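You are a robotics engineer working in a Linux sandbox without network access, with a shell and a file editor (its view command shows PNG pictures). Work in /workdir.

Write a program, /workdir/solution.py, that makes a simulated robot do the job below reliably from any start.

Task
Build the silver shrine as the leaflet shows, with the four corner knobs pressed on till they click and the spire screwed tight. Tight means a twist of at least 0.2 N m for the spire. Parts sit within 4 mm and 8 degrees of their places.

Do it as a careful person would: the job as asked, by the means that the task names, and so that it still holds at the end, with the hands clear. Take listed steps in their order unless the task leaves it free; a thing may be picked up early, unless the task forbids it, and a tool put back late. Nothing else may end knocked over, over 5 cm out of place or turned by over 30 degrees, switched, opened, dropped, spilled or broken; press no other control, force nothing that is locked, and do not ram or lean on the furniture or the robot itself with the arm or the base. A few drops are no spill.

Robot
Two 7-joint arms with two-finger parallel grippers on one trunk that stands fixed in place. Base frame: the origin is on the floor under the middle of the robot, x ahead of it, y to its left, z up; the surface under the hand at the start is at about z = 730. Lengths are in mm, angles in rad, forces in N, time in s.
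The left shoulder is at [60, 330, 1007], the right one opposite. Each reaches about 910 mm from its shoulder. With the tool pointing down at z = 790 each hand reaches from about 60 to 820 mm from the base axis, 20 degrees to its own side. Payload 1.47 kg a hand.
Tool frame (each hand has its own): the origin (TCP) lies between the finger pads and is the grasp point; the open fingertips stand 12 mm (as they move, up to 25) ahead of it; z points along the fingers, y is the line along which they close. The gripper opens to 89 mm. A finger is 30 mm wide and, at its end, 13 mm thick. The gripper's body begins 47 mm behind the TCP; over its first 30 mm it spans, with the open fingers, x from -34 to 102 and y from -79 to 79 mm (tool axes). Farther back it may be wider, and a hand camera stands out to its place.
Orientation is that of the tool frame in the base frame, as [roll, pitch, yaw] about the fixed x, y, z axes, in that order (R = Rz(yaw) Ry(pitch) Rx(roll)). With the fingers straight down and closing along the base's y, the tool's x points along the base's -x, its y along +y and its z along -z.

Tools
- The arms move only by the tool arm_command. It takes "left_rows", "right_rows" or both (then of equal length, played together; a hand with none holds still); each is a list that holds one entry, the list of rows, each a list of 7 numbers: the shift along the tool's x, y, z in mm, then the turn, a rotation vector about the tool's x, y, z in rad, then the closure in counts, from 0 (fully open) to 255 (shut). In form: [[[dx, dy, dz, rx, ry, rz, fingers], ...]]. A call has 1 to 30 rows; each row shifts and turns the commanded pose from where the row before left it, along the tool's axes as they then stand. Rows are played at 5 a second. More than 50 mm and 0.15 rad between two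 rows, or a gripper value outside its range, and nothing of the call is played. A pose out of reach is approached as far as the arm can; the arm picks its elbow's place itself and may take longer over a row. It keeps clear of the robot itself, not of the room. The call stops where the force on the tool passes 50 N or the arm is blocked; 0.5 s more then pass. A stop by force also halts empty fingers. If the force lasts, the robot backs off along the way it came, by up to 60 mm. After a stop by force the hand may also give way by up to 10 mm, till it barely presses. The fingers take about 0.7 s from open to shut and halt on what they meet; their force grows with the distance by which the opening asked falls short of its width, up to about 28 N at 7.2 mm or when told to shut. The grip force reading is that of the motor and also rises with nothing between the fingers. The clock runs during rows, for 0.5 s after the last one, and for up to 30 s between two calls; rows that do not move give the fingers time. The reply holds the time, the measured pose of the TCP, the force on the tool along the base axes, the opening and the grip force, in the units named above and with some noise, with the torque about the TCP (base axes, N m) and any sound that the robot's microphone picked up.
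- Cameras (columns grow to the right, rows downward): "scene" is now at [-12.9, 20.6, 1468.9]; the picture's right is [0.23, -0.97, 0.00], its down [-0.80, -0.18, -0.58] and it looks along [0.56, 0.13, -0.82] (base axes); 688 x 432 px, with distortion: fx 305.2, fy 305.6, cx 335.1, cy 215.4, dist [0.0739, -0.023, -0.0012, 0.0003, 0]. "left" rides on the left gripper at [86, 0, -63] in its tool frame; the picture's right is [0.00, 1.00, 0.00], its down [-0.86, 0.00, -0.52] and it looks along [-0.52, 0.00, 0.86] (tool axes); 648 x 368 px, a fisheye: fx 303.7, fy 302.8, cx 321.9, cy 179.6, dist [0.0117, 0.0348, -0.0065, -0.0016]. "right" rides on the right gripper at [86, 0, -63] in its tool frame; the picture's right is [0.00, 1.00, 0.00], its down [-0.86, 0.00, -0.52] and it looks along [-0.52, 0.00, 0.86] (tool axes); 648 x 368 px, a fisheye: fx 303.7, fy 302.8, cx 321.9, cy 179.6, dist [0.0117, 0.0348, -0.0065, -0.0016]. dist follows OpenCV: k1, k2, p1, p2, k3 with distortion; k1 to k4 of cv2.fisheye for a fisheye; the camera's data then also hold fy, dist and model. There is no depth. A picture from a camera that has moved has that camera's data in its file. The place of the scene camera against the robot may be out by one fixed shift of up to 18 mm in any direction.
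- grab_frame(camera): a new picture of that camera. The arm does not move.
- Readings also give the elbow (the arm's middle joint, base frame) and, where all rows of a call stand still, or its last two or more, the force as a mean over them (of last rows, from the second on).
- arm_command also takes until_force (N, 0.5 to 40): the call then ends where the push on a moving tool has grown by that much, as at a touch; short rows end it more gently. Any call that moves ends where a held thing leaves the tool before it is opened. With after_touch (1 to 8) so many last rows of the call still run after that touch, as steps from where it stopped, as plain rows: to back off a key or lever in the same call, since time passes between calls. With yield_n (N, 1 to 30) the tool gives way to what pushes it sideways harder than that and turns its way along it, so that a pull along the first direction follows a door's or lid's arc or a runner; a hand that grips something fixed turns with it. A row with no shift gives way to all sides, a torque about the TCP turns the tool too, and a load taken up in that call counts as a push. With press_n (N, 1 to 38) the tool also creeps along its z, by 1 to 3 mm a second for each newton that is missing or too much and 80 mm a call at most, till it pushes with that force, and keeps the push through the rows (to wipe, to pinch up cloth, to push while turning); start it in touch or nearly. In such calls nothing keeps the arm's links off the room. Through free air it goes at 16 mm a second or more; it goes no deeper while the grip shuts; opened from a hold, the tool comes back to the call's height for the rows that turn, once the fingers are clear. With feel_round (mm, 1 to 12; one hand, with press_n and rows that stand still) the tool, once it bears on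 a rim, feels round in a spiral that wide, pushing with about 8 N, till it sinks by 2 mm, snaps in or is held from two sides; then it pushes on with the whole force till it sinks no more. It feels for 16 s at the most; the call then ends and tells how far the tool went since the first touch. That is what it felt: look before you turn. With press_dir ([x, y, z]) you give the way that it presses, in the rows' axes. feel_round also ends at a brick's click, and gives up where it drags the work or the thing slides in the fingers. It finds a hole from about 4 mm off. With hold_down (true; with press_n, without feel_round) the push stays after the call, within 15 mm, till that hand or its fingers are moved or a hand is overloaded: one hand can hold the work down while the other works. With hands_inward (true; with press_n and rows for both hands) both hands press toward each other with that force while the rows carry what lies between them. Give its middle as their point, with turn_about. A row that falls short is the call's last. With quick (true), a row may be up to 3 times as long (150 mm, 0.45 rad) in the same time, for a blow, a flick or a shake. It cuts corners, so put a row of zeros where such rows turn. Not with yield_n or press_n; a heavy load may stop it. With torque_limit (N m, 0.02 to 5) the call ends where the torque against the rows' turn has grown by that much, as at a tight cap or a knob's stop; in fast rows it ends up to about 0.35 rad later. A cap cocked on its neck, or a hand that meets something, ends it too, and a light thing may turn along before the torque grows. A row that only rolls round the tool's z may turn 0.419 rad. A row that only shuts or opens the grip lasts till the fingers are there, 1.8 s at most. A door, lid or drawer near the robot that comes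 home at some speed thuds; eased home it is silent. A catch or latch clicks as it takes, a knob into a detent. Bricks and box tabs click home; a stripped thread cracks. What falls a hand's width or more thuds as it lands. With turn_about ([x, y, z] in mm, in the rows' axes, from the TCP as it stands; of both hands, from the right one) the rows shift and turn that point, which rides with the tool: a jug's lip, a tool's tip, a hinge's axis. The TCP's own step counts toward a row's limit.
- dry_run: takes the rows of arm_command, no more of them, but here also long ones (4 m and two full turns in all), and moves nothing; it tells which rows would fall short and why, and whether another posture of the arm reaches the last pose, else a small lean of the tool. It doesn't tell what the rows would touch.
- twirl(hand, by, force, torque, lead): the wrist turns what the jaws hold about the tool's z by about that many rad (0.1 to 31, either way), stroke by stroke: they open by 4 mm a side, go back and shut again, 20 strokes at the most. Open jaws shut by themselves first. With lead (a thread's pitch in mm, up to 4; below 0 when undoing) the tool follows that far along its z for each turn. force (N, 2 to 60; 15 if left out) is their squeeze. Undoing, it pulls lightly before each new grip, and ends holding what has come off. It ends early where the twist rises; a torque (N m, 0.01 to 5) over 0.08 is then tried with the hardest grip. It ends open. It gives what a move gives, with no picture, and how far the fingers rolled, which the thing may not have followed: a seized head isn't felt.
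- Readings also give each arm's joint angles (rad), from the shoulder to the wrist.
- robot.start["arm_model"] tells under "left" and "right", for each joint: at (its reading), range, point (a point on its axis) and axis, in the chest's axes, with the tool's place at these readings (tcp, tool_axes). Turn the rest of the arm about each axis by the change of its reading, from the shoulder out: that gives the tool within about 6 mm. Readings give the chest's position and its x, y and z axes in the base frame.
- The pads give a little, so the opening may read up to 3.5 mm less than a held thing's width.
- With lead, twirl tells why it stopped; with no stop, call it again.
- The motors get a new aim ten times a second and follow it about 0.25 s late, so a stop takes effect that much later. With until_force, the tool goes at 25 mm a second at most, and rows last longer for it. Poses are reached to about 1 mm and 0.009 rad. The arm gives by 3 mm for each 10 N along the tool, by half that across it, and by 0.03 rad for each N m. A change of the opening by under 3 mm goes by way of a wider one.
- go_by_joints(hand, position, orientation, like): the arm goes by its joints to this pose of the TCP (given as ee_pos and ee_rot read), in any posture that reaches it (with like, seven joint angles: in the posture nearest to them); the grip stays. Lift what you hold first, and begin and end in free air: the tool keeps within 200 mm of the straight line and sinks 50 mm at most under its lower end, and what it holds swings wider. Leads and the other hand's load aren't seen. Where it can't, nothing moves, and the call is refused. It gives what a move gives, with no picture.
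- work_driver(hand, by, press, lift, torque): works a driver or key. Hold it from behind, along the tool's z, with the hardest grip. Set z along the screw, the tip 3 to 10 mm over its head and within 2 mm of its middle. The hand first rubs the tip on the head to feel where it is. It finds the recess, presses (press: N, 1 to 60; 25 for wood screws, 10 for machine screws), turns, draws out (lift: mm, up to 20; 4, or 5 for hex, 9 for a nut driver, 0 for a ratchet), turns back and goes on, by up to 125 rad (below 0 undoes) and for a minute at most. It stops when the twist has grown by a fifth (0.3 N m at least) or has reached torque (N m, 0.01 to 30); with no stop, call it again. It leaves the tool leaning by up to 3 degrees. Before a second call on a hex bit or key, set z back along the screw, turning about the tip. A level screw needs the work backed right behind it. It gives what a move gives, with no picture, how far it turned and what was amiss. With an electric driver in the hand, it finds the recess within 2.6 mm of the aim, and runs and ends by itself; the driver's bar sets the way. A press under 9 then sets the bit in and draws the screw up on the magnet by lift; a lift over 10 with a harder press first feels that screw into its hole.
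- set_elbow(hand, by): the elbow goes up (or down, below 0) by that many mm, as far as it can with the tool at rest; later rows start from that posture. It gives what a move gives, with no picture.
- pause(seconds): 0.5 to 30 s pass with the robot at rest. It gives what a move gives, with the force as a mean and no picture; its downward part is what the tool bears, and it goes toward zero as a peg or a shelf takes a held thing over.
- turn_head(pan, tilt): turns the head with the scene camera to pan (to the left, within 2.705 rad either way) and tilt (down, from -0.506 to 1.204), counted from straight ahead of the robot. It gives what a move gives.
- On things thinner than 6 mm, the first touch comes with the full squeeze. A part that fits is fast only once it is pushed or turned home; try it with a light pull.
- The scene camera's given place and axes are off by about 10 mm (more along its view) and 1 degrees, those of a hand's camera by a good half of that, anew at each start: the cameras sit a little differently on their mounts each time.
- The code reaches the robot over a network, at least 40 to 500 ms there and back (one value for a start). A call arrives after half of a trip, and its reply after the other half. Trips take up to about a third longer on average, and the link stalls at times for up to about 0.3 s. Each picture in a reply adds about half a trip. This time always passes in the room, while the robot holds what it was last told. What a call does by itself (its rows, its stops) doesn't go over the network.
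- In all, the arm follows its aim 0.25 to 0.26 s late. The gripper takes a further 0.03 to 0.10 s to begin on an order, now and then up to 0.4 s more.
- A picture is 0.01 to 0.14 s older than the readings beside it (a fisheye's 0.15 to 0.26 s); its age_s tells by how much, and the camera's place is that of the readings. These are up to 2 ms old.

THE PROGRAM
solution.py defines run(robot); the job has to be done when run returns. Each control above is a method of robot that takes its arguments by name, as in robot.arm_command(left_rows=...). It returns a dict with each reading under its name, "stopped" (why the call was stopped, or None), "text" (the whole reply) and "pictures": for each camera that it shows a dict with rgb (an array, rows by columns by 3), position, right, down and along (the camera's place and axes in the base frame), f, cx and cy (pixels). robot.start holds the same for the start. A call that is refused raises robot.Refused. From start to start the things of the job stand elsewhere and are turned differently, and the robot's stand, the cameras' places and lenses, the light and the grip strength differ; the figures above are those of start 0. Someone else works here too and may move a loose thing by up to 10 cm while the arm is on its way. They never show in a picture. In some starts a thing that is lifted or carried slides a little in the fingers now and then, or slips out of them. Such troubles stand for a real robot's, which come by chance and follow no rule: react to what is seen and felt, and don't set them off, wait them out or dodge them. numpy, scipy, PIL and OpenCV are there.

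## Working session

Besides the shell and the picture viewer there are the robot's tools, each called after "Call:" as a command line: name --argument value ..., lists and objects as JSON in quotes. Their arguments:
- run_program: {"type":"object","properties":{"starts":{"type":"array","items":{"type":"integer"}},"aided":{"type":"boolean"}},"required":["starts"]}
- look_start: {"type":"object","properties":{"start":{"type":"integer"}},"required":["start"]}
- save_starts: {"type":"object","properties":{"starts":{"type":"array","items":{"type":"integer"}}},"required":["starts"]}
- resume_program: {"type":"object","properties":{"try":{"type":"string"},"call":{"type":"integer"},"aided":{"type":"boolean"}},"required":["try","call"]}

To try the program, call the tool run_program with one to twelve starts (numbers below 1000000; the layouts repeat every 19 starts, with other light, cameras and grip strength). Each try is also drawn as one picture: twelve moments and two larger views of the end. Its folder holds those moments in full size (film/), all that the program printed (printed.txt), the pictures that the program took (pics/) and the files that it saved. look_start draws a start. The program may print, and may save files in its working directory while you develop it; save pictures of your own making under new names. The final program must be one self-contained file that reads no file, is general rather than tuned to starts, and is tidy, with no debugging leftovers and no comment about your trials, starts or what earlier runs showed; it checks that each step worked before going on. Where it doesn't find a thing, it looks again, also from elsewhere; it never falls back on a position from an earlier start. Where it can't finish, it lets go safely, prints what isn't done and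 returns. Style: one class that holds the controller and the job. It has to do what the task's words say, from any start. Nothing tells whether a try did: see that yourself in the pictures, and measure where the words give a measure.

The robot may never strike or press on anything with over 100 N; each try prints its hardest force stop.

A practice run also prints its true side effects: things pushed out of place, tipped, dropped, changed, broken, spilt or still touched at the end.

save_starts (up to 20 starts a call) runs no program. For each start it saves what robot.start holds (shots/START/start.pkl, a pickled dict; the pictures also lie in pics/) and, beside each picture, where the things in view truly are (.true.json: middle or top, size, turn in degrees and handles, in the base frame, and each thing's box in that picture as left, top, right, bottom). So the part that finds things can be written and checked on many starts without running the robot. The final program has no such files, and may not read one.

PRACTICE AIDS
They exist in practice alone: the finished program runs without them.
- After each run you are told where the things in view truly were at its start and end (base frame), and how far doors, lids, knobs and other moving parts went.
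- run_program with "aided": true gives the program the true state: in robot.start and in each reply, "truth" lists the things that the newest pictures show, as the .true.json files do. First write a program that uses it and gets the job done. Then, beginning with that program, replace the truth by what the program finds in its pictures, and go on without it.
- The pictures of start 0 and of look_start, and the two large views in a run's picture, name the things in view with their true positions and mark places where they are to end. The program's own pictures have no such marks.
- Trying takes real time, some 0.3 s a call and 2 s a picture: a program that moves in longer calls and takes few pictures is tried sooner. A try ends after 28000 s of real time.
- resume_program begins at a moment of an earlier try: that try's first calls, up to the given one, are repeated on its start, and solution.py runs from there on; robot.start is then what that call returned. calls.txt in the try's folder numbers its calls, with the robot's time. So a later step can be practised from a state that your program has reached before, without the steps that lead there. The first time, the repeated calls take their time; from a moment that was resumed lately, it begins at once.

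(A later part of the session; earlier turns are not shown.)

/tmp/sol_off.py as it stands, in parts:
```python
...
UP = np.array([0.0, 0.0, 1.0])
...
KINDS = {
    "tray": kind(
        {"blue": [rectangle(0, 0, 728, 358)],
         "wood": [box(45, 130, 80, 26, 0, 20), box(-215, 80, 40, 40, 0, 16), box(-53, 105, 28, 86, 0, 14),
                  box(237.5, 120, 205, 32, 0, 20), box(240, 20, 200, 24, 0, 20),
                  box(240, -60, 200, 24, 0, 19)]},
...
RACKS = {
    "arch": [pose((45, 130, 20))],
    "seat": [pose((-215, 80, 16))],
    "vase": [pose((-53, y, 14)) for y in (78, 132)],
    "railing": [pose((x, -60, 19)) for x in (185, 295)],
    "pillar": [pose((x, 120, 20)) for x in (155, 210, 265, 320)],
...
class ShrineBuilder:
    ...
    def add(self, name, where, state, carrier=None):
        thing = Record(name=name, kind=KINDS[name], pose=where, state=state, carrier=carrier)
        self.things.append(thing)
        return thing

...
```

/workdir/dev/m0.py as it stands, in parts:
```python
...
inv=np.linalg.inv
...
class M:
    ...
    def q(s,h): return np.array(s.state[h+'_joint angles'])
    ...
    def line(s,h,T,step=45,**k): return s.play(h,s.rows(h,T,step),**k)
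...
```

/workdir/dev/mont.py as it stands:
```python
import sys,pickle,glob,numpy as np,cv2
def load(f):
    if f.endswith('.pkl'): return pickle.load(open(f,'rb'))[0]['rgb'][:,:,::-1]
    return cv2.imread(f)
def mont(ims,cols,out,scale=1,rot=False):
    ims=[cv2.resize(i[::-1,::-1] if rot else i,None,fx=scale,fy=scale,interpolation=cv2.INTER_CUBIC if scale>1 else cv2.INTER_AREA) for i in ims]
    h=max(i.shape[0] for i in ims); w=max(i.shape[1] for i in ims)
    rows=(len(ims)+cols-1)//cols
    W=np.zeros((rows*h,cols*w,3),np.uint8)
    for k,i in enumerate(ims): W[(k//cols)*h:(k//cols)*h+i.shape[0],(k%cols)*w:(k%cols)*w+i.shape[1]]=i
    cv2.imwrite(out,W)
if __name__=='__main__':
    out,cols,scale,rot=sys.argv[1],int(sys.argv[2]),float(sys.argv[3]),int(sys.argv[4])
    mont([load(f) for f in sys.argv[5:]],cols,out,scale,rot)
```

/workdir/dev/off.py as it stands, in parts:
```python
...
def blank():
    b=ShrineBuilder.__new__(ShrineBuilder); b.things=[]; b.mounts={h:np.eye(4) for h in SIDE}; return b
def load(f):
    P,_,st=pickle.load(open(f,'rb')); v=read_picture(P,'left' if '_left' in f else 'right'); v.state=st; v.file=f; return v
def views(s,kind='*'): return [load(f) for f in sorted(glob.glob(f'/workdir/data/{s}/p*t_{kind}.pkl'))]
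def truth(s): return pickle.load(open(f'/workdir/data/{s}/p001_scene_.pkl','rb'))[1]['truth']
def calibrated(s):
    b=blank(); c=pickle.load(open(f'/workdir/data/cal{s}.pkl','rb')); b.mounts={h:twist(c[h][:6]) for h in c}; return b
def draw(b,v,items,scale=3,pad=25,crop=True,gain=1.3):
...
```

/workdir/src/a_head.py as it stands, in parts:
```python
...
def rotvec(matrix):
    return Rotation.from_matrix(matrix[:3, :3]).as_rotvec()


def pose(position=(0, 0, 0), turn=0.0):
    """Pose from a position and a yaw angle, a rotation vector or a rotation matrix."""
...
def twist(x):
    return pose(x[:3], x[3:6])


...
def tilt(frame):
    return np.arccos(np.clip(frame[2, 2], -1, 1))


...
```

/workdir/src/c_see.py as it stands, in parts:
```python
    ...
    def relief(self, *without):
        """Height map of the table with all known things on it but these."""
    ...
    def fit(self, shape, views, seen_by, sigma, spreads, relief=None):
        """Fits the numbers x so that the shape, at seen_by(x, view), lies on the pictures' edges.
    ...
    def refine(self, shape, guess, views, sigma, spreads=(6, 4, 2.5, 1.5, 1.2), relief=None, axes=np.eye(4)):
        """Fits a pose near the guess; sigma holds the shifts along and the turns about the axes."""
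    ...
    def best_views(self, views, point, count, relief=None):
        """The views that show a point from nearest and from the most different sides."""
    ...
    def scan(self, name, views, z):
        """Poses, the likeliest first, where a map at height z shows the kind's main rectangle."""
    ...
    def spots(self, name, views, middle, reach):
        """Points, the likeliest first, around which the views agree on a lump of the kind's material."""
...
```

```bash
cd /workdir/src; cat >> c_see.py <<'E'
    def fit_with_mounts(self, shape, guess, views, spreads):
        """Fits a level thing's place together with the errors of the hand cameras' mounts."""
        def mounts(x):
            return {"left": self.mounts["left"] @ twist(x[4:10]), "right": self.mounts["right"] @ twist(x[10:])}

        def seen_by(x, view):
            return inv(view.given @ mounts(x)[view.hand]) @ guess @ pose(x[:3], x[3])

        sigma = [10, 10, 0.1, 0.05] + 2 * [5, 5, 5, 0.006, 0.006, 0.006]
        result = self.fit(shape, views, seen_by, sigma, spreads)
        result.pose, result.mounts = guess @ pose(result.x[:3], result.x[3]), mounts(result.x)
        return result

E
cat > /workdir/dev/t1.py <<'E'
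from off import *
for s in map(int,sys.argv[1:]):
    t0=time.time(); b=blank(); V=views(s,'survey'); tr=truth(s)
    P=[t for t in tr if t['name']=='shrine platform'][0]; Tp=pose(P['centre'],np.radians(P['yaw']))@pose((0,11,18))
    A=[t for t in tr if t['name']=='red arch'][0]; Tt=pose((*A['centre'][:2],745),np.radians(A['yaw']))@pose((-45,-130,0))
    F=sorted([b.fit_with_mounts(KINDS['tray'],g,V,(16,10,6,4,2.5,1.5)) for g in b.scan('tray',V,745)[:2]],key=lambda f:-f.score)
    print(s,'tray',' | '.join('%.2f %s %d'%(f.score,np.round((inv(Tt)@f.pose)[:3,3]),np.degrees(rotvec(inv(Tt)@f.pose)[2])) for f in F),end=' ')
    b.mounts=F[0].mounts
    out=[b.refine(KINDS['platform'],g,V,(10,10,.5,.003,.003,.08),(8,5,3,2,1.5,1.2)) for g in b.scan('platform',V,781)]
    out.sort(key=lambda o:-o.score)
    print('plat',' | '.join('%.2f %s %d'%(f.score,np.round((inv(Tp)@f.pose)[:3,3]),np.degrees(rotvec(inv(Tp)@f.pose)[2])) for f in out[:3]),'%.1fs'%(time.time()-t0))
    W=views(s,'cal'); f=b.fit_with_mounts(KINDS['platform'],out[0].pose,W,(12,8,5,3,2,1.5,1.2,1.2)); c=pickle.load(open(f'/workdir/data/cal{s}.pkl','rb'))
    print('     cal %.2f min %.2f'%(f.score,min(f.scores)),(inv(Tp)@f.pose)[:3,3],[(inv(twist(c[h][:6]))@f.mounts[h])[:3,3] for h in c],'%.1fs'%(time.time()-t0))
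E
cd /workdir/dev; python3 t1.py $(seq 0 18)
```

```text
0 tray 0.45 [-2.  2.  0.] 0 | 0.24 [-2.  2.  0.] 179 plat 0.30 [-2. -0. -0.] 0 | 0.25 [-2. -0. -0.] -179 | 0.13 [-368.  100.   -0.] -85 5.9s
     cal 0.33 min 0.22 [ 0.12  0.07 -0.25] [array([-0.52, -0.25, -0.5 ]), array([ 0.09, -0.15, -0.16])] 8.5s
1 tray 0.43 [ 4.  1. -0.] 0 | 0.23 [ 4.  2. -0.] 179 plat 0.29 [ 5.  2. -0.] 0 | 0.24 [ 5.  2. -0.] 179 | 0.12 [102. 384.   0.] -169 6.2s
     cal 0.34 min 0.19 [ 0.18  0.36 -0.13] [array([ 0.95,  0.24, -0.28]), array([ 0.16,  0.33, -0.46])] 8.7s
2 tray 0.46 [-6.  2.  0.] 0 | 0.28 [-5.  3.  0.] -179 plat 0.28 [-6. -2. -0.] 0 | 0.23 [-6. -2. -0.] 179 | 0.10 [-224. -154.    0.] 107 6.6s
     cal 0.36 min 0.27 [-0.33  0.42 -0.4 ] [array([ 0.31, -0.3 , -0.14]), array([ 0.26,  0.63, -0.79])] 9.1s
3 tray 0.42 [-4. -4. -0.] 0 | 0.25 [-4. -4. -0.] 179 plat 0.28 [-3. -5. -0.] 0 | 0.24 [-3. -5. -0.] 179 | 0.06 [-426.  432.   -0.] -2 6.4s
     cal 0.35 min 0.23 [-0.48 -0.05 -0.16] [array([-0.49, -0.21,  0.41]), array([-0.51, -0.08, -0.77])] 8.7s
4 tray 0.39 [-5. -1.  0.] 0 | 0.22 [-4.  0.  0.] 179 plat 0.13 [  4. -22.  -0.] -179 | 0.13 [  4. -24.  -0.] 0 | 0.09 [  58. -398.   -0.] -84 6.7s
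     cal 0.28 min 0.17 [ 0.19 -0.53 -0.27] [array([-0.38,  0.29, -0.16]), array([-0.08,  0.17, -0.35])] 9.3s
5 tray 0.41 [ 3. -3. -0.] 0 | 0.21 [ 5. -2. -0.] -179 plat 0.31 [ 1. -2.  0.] 0 | 0.27 [ 1. -2.  0.] -179 | 0.10 [-137.  311.   -0.] 0 6.6s
     cal 0.34 min 0.22 [-0.35 -0.46 -0.06] [array([-0.54, -0.11, -0.03]), array([-0.36, -0.08, -0.16])] 9.0s
6 tray 0.40 [ 1. -1.  0.] 0 | 0.26 [ 1. -1.  0.] -179 plat 0.26 [ 1. -2.  0.] 0 | 0.21 [ 1. -2.  0.] -179 | 0.10 [-227.  -60.    0.] -168 6.5s
     cal 0.34 min 0.21 [ 0.16 -0.98 -0.16] [array([-0.73, -0.01, -0.65]), array([-0.59, -0.41,  0.12])] 8.8s
7 tray 0.38 [-3.  1.  0.] 0 | 0.18 [-3.  1.  0.] -179 plat 0.32 [-2.  1.  0.] 0 | 0.29 [-2.  1.  0.] -179 | 0.05 [ -92. -223.    0.] 0 5.9s
     cal 0.32 min 0.19 [-0.08 -0.14  0.15] [array([-0.48, -0.02, -0.27]), array([-0.98,  0.69,  0.01])] 8.4s
8 tray 0.41 [-1.  4. -0.] 0 | 0.21 [-0.  4. -0.] -179 plat 0.33 [-0.  3.  0.] 0 | 0.29 [-0.  3.  0.] 179 | 0.08 [-597.  158.    0.] 88 6.4s
     cal 0.33 min 0.23 [-0.7   0.41  0.03] [array([-0.26, -0.41, -0.12]), array([ 0.05, -0.12, -0.52])] 8.9s
9 tray 0.47 [ 0. -2. -0.] 0 | 0.28 [ 0. -2. -0.] -179 plat 0.32 [-0. -2. -0.] 0 | 0.28 [-0. -2. -0.] -179 | 0.09 [-123.  328.   -0.] 91 5.8s
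     cal 0.37 min 0.26 [-0.47 -0.09 -0.36] [array([-0.22, -0.41,  0.29]), array([ 0.13,  0.06, -0.57])] 8.3s
10 tray 0.47 [-6.  3. -0.] 0 | 0.28 [-6.  3. -0.] -179 plat 0.30 [-2. -6. -0.] 0 | 0.25 [-2. -6. -0.] 179 | 0.09 [  12. -261.   -0.] 95 6.5s
     cal 0.33 min 0.19 [ 0.28 -0.15 -0.3 ] [array([-0.15, -0.44, -0.38]), array([ 0.36, -0.18, -0.17])] 9.1s
11 tray 0.39 [-1.  1. -0.] 0 | 0.20 [-0.  2. -0.] 179 plat 0.29 [-1.  1.  0.] 0 | 0.25 [-1.  1.  0.] -179 | 0.09 [-252.  274.   -0.] 21 6.6s
     cal 0.30 min 0.15 [-0.28 -0.5   0.12] [array([-0.3 ,  0.2 , -0.64]), array([-0.55, -0.18, -0.23])] 9.0s
12 tray 0.46 [-4. -3. -0.] 0 | 0.24 [-2. -2. -0.] -179 plat 0.34 [-4. -3. -0.] 0 | 0.30 [-4. -3. -0.] -179 | 0.12 [ 70. 333.  -0.] -176 6.5s
     cal 0.36 min 0.23 [ 0.58 -0.19 -0.32] [array([-0.18,  0.61, -0.65]), array([-0.33,  0.27,  0.25])] 8.9s
13 tray 0.34 [ 0. -0. -0.] 0 | 0.20 [ 1. -0. -0.] -179 plat 0.26 [ 0. -0.  0.] 0 | 0.21 [ 0. -0.  0.] 179 | 0.07 [-253.  -43.   -0.] -173 6.3s
     cal 0.32 min 0.21 [ 0.09 -0.04 -0.05] [array([-0.08,  0.19, -0.53]), array([ 0.24, -0.2 ,  0.25])] 8.5s
14 tray 0.43 [-4.  1.  0.] 0 | 0.22 [-4.  2.  0.] -179 plat 0.32 [-3.  2. -0.] 0 | 0.28 [-3.  2. -0.] 179 | 0.12 [111. 332.  -0.] -177 6.1s
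     cal 0.35 min 0.23 [ 0.72 -0.27 -0.15] [array([-0.43,  0.24, -0.21]), array([-0.09,  0.17,  0.12])] 8.6s
15 tray 0.45 [-1. -1.  0.] 0 | 0.28 [-1. -1.  0.] -179 plat 0.26 [-2. -0. -0.] 0 | 0.21 [-2. -0. -0.] -179 | 0.08 [-193.  -50.   -0.] -82 6.6s
     cal 0.36 min 0.22 [-0.67  0.05 -0.33] [array([-0.18, -0.4 ,  0.12]), array([ 0.34,  0.39, -0.91])] 8.7s
16 tray 0.42 [-5. -2. -0.] 0 | 0.21 [-5. -1. -0.] -179 plat 0.32 [-5. -1.  0.] 0 | 0.28 [-5. -1.  0.] 179 | 0.11 [-45. 371.  -0.] -178 6.5s
     cal 0.32 min 0.17 [0.21 0.34 0.13] [array([ 0.05, -0.51, -0.59]), array([ 0.65,  0.51, -1.23])] 8.7s
17 tray 0.44 [ 1. -1. -0.] 0 | 0.23 [ 1. -0. -0.] -179 plat 0.31 [ 0. -0. -0.] 0 | 0.27 [ 0. -0. -0.] -179 | 0.14 [-72. 349.   0.] 1 6.6s
     cal 0.33 min 0.18 [ 0.13  0.82 -0.13] [array([ 0.38, -0.08, -0.18]), array([ 0.64,  0.89, -1.27])] 9.2s
18 tray 0.40 [-2. -7. -0.] 0 | 0.20 [-2. -6. -0.] -179 plat 0.32 [ 7. -3. -0.] 0 | 0.28 [ 7. -3. -0.] 179 | 0.07 [-367. -526.   -0.] 79 6.7s
     cal 0.31 min 0.14 [ 0.65  0.44 -0.13] [array([-0.41,  0.1 , -0.41]), array([-0.06, -0.24, -0.12])] 9.1s
```

```bash
cd /workdir/dev; cat > t2.py <<'E'
from off import *
ims=[]
for s in map(int,sys.argv[1:]):
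    t0=time.time(); b=calibrated(s); S=views(s,'survey'); V=S+views(s,'cal'); tr=truth(s)
    P=[t for t in tr if t['name']=='shrine platform'][0]; Tp=pose(P['centre'],np.radians(P['yaw']))@pose((0,11,18))
    A=[t for t in tr if t['name']=='red arch'][0]; Tt=pose((*A['centre'][:2],745),np.radians(A['yaw']))@pose((-45,-130,0))
    b.add('platform',Tp,'loose')
    f=b.refine(KINDS['tray'],Tt,S,(5,5,.1,.001,.001,.02),relief=b.relief()); tray=b.add('tray',f.pose,'fixed')
    for n,L in RACKS.items():
        for T in L: b.add(n,tray.pose@T,'racked',tray)
    R=b.relief()
    F=[b.refine(KINDS['canopy'],g,b.best_views(V,g[:3,3]+15*UP,6),(10,10,3,.05,.05,.08),(16,10,6,4,2.5,1.5,1.2),R) for g in b.scan('canopy',V,757) if norm((g-Tp)[:2,3])>80]
    F.sort(key=lambda f:-f.score); C=[t for t in tr if t['name']=='canopy']
    print(s,'tray',(inv(Tt)@tray.pose)[:3,3],'canopy',['%.2f'%f.score for f in F],F[0].pose[:3,3],'%.1f'%np.degrees(tilt(F[0].pose)),[(t['centre'],t['tilt']) for t in C])
    b.add('canopy',F[0].pose,'loose'); R=b.relief()
    for name,tn in (('cushion','velvet cushion'),('dome','shrine dome'),('knob','')):
        sp=b.spots(name,V,tray.pose[:2,3],(290,490)); line=[]
        for resp,p in sp[:8 if name=='knob' else 3]:
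            W=b.best_views(V,p+5*UP,6,R); r=[]
            for n in ([name] if name!='knob' else ['knob','spire']):
                f=b.refine(KINDS[n],pose(p-KINDS[n].middle),W,(5,5,8,.15,.15,.01),(8,6,4,3,2,1.5,1.2),R) if W else None
                if f: r.append((f,n))
            if not r: continue
            f,n=max(r,key=lambda a:a[0].score)
            line.append('%s r%.2f s%s %s t%d'%(n,resp,'/'.join('%.2f'%a[0].score for a in r),np.round(f.pose[:3,3]).astype(int),np.degrees(tilt(f.pose))))
        print('   ',' | '.join(line),[(t['centre'],t['tilt']) for t in tr if t['name']==tn])
    print('    %.1fs'%(time.time()-t0))
E
python3 t2.py 0 1 3 9 13 14
```

```text
0 tray [-1.25 -1.31 -0.22] canopy ['0.27', '0.13'] [411.9  388.46 747.2 ] 2.2 [([414.0, 387.0, 788.0], 0)]
    cushion r0.80 s0.63 [644 272 745] t5 | cushion r0.44 s0.02 [631  69 770] t0 [([645.0, 272.0, 754.0], 0)]
    dome r0.66 s0.36 [637 512 746] t3 | dome r0.63 s0.14 [782 582 712] t3 | dome r0.62 s0.11 [479 361 746] t11 [([639.0, 512.0, 766.0], 0)]
    spire r0.72 s0.15/0.16 [568 646 750] t12 | spire r0.66 s0.19/0.31 [618 437 744] t2 | knob r0.61 s0.28/0.18 [ 326 -108  743] t1 | knob r0.57 s0.27/0.13 [564  46 742] t2 | knob r0.57 s0.14/0.09 [590 360 775] t4 | knob r0.56 s0.12/0.10 [566 376 775] t3 | knob r0.53 s0.14/0.07 [ 524 -146  753] t3 | knob r0.53 s0.14/0.13 [514 -24 757] t5 []
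    16.9s
1 tray [-0.62  0.88 -0.13] canopy ['0.24', '0.13'] [418.7  439.33 748.85] 4.5 [([418.0, 439.0, 788.0], 0)]
    cushion r0.78 s0.63 [588 278 745] t6 | cushion r0.40 s0.12 [645  78 783] t5 [([588.0, 278.0, 754.0], 0)]
    dome r0.62 s0.05 [601 587 716] t3 | dome r0.61 s0.20 [461  84 761] t13 | dome r0.60 s0.39 [675 484 746] t1 [([675.0, 484.0, 766.0], 0)]
    spire r0.72 s0.14/0.20 [573 648 747] t18 | spire r0.71 s0.19/0.32 [554 543 732] t1 | knob r0.71 s0.19/0.17 [ 305 -243  727] t5 | knob r0.66 s0.31/0.18 [ 382 -255  730] t0 | spire r0.57 s0.12/0.14 [584 382 774] t12 | knob r0.54 s0.11/0.10 [603 365 774] t5 | knob r0.52 s0.32/0.16 [ 412 -193  740] t8 | spire r0.49 s0.09/0.16 [ 525 -143  749] t2 []
    16.9s
3 tray [-1.15  0.93 -0.15] canopy ['0.19', '0.08'] [308.9  283.84 747.49] 3.5 [([310.0, 283.0, 788.0], 0)]
    cushion r0.76 s0.55 [584 271 740] t36 | cushion r0.40 s0.13 [549   1 774] t7 | cushion r0.36 s0.02 [539 -59 771] t0 [([589.0, 271.0, 749.0], 36)]
    dome r0.66 s0.17 [688 439 707] t8 | dome r0.64 s0.39 [462 324 746] t1 | dome r0.60 s0.20 [415 -59 758] t14 [([463.0, 324.0, 766.0], 0)]
    spire r0.67 s0.19/0.23 [573 124 744] t0 | knob r0.64 s0.10/0.09 [466 491 743] t1 | knob r0.61 s0.32/0.16 [ 396 -249  744] t5 | knob r0.60 s0.20/0.09 [472 -21 745] t2 | knob r0.59 s0.17/0.06 [ 427 -285  757] t3 | knob r0.57 s0.12/0.05 [ 425 -172  765] t9 | spire r0.55 s0.08/0.09 [461 231 777] t20 | knob r0.52 s0.26/0.09 [223 -47 744] t4 []
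    17.2s
9 tray [ 0.51 -0.02 -0.11] canopy ['0.30'] [390.4  332.89 745.07] 0.3 [([390.0, 332.0, 788.0], 0)]
    cushion r0.78 s0.56 [536  38 744] t4 | cushion r0.39 s0.02 [589  80 776] t0 | cushion r0.38 s0.03 [592  15 772] t0 [([536.0, 37.0, 754.0], 0)]
    dome r0.65 s0.11 [ 231 -108  728] t8 | dome r0.65 s0.34 [586 468 743] t31 | dome r0.62 s0.10 [708 530 714] t11 [([585.0, 478.0, 760.0], 38)]
    knob r0.70 s0.17/0.15 [516 585 749] t9 | knob r0.62 s0.25/0.20 [ 278 -181  741] t4 | knob r0.59 s0.13/0.12 [526 302 809] t8 | knob r0.57 s0.32/0.18 [ 412 -270  743] t1 | knob r0.56 s0.26/0.15 [339 -94 742] t2 | knob r0.55 s0.33/0.21 [ 294 -245  739] t8 | knob r0.54 s0.13/0.05 [469 -92 761] t8 | knob r0.52 s0.08/0.04 [ 478 -194  754] t4 []
    16.1s
13 tray [-0.01 -0.2  -0.02] canopy ['0.20', '0.09'] [322.41 320.77 747.69] 2.7 [([322.0, 319.0, 788.0], 0)]
    cushion r0.81 s0.58 [533 398 745] t5 | cushion r0.39 s0.14 [548  35 775] t7 | cushion r0.36 s0.03 [534 -27 779] t0 [([533.0, 399.0, 754.0], 0)]
    dome r0.73 s0.35 [591 312 743] t32 | dome r0.65 s0.21 [684 487 706] t9 | dome r0.63 s0.07 [500 489 715] t5 [([602.0, 312.0, 760.0], 37)]
    spire r0.69 s0.15/0.21 [478 -55 745] t7 | knob r0.68 s0.23/0.16 [ 283 -308  737] t6 | knob r0.67 s0.10/0.09 [466 535 750] t5 | knob r0.56 s0.10/0.06 [ 423 -233  761] t3 | spire r0.54 s0.05/0.07 [483 269 795] t11 | spire r0.53 s0.05/0.09 [471 263 794] t17 | knob r0.49 s0.13/0.08 [298 -91 738] t3 | knob r0.48 s0.12/0.03 [ 422 -128  755] t1 []
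    16.4s
14 tray [ 0.61 -0.21 -0.12] canopy ['0.27'] [411.64 315.05 748.52] 4.6 [([412.0, 315.0, 788.0], 0)]
    cushion r0.81 s0.64 [663 336 745] t6 [([664.0, 337.0, 754.0], 0)]
    dome r0.65 s0.08 [788 529 717] t1 | dome r0.64 s0.24 [535 483 740] t15 | dome r0.61 s0.16 [512  31 763] t13 [([535.0, 490.0, 759.0], 30)]
    spire r0.72 s0.15/0.16 [572 596 746] t18 | spire r0.67 s0.19/0.29 [603 403 744] t2 | knob r0.60 s0.21/0.14 [330 -23 743] t2 | knob r0.59 s0.28/0.18 [ 479 -173  739] t7 | knob r0.58 s0.14/0.09 [600 321 773] t1 | knob r0.58 s0.26/0.16 [ 482 -130  739] t8 | spire r0.55 s0.12/0.12 [571 324 777] t5 | knob r0.52 s0.24/0.14 [561 196 743] t3 []
    16.7s
```

```bash
cd /workdir/dev; cat > t3.py <<'E'
from off import *
b=calibrated('e1'); ims=[]
L=lambda p:load(glob.glob('/workdir/'+p+'*')[0])
V=views('e1','cal')
for n,f,T in [('cushion','runs/009_start15/p011',pose((538,230,745))),('dome','runs/011_start15/p013',pose((462,422,745))),('spire','runs/011_start15/p018',pose((532,420,745))),('knob','runs/010_start15/p006',pose((278,-130,745))),('seat','runs/009_start15/p006',pose((472,327,761))),('vase','runs/009_start15/p016',pose((471,165,759))),('pillar','runs/009_start15/p037',pose((515,-43,765)))]:
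    v=L(f)
    if n in('knob','vase','pillar'): T[:2,3]=v.state[v.hand+'_ee_pos'][:2]
    W=[v]+b.best_views(V,T[:3,3],3)
    r=b.refine(KINDS[n],T,W,(3,3,.1,.001,.001,.01)); q=b.refine(KINDS[n],r.pose,W,(3,3,3,.1,.1,.01))
    print(n,r.pose[:3,3],'%.2f'%r.score,np.round(r.scores,2),'free',q.pose[:3,3],'%.1f %.2f'%(np.degrees(tilt(q.pose)),q.score),q.doubt)
    for w in W:
        im=draw(b,w,[(KINDS[n],r.pose)],scale=5,pad=8); k=230/max(im.shape[:2]); ims.append(cv2.resize(im,None,fx=k,fy=k,interpolation=cv2.INTER_AREA if k<1 else cv2.INTER_CUBIC))
mont(ims,8,'/tmp/a.png')
E
python3 t3.py
```

```text
cushion [538.26 231.08 744.91] 0.47 [0.55 0.35 0.49 0.43] free [537.45 231.01 743.49] 3.1 0.57 [0.14 0.09 0.17 0.01 0.02 0.01]
dome [461.44 422.72 745.05] 0.43 [0.43 0.32 0.47 0.55] free [460.74 422.59 745.49] 3.5 0.45 [0.17 0.12 0.25 0.01 0.01 0.01]
spire [529.26 421.6  744.99] 0.23 [0.23 0.22 0.26 0.2 ] free [529.34 421.59 743.84] 2.5 0.26 [0.32 0.17 0.4  0.02 0.02 0.01]
knob [ 276.19 -129.52  744.99] 0.14 [0.01 0.34 0.18 0.19] free [ 275.92 -130.07  743.63] 1.8 0.15 [0.33 0.64 0.7  0.06 0.04 0.01]
seat [474.96 327.29 760.93] 0.13 [0.16 0.07 0.2  0.02] free [471.92 327.27 757.1 ] 7.5 0.22 [0.24 0.12 0.37 0.01 0.02 0.01]
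vase [471.04 165.47 759.04] 0.27 [0.07 0.39 0.45 0.32] free [471.15 165.74 759.56] 1.8 0.29 [0.16 0.13 0.26 0.01 0.02 0.01]
pillar [514.09 -42.72 764.98] 0.30 [0.35 0.29 0.26 0.29] free [513.95 -42.48 763.51] 0.1 0.32 [0.11 0.19 0.41 0.   0.   0.01]
```

View /tmp/a.png

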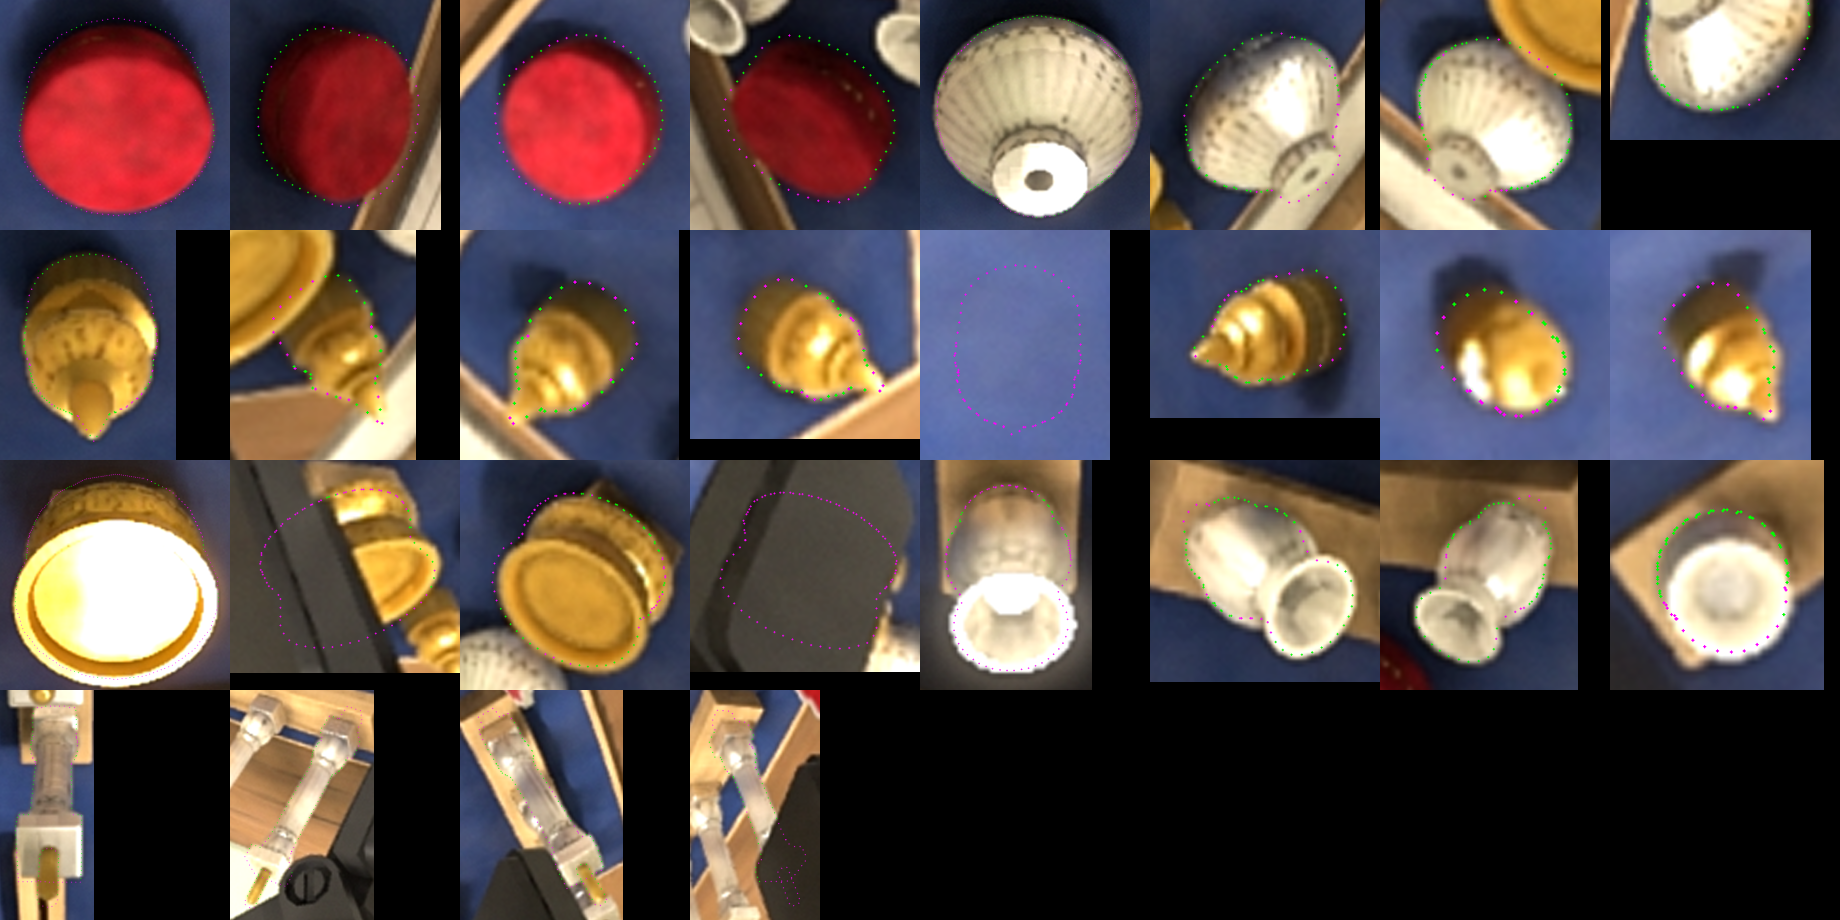

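```bash
cd /workdir; python3 dev/v2.py; cp /tmp/a.png /tmp/c.png
```

```text
(no output)
```

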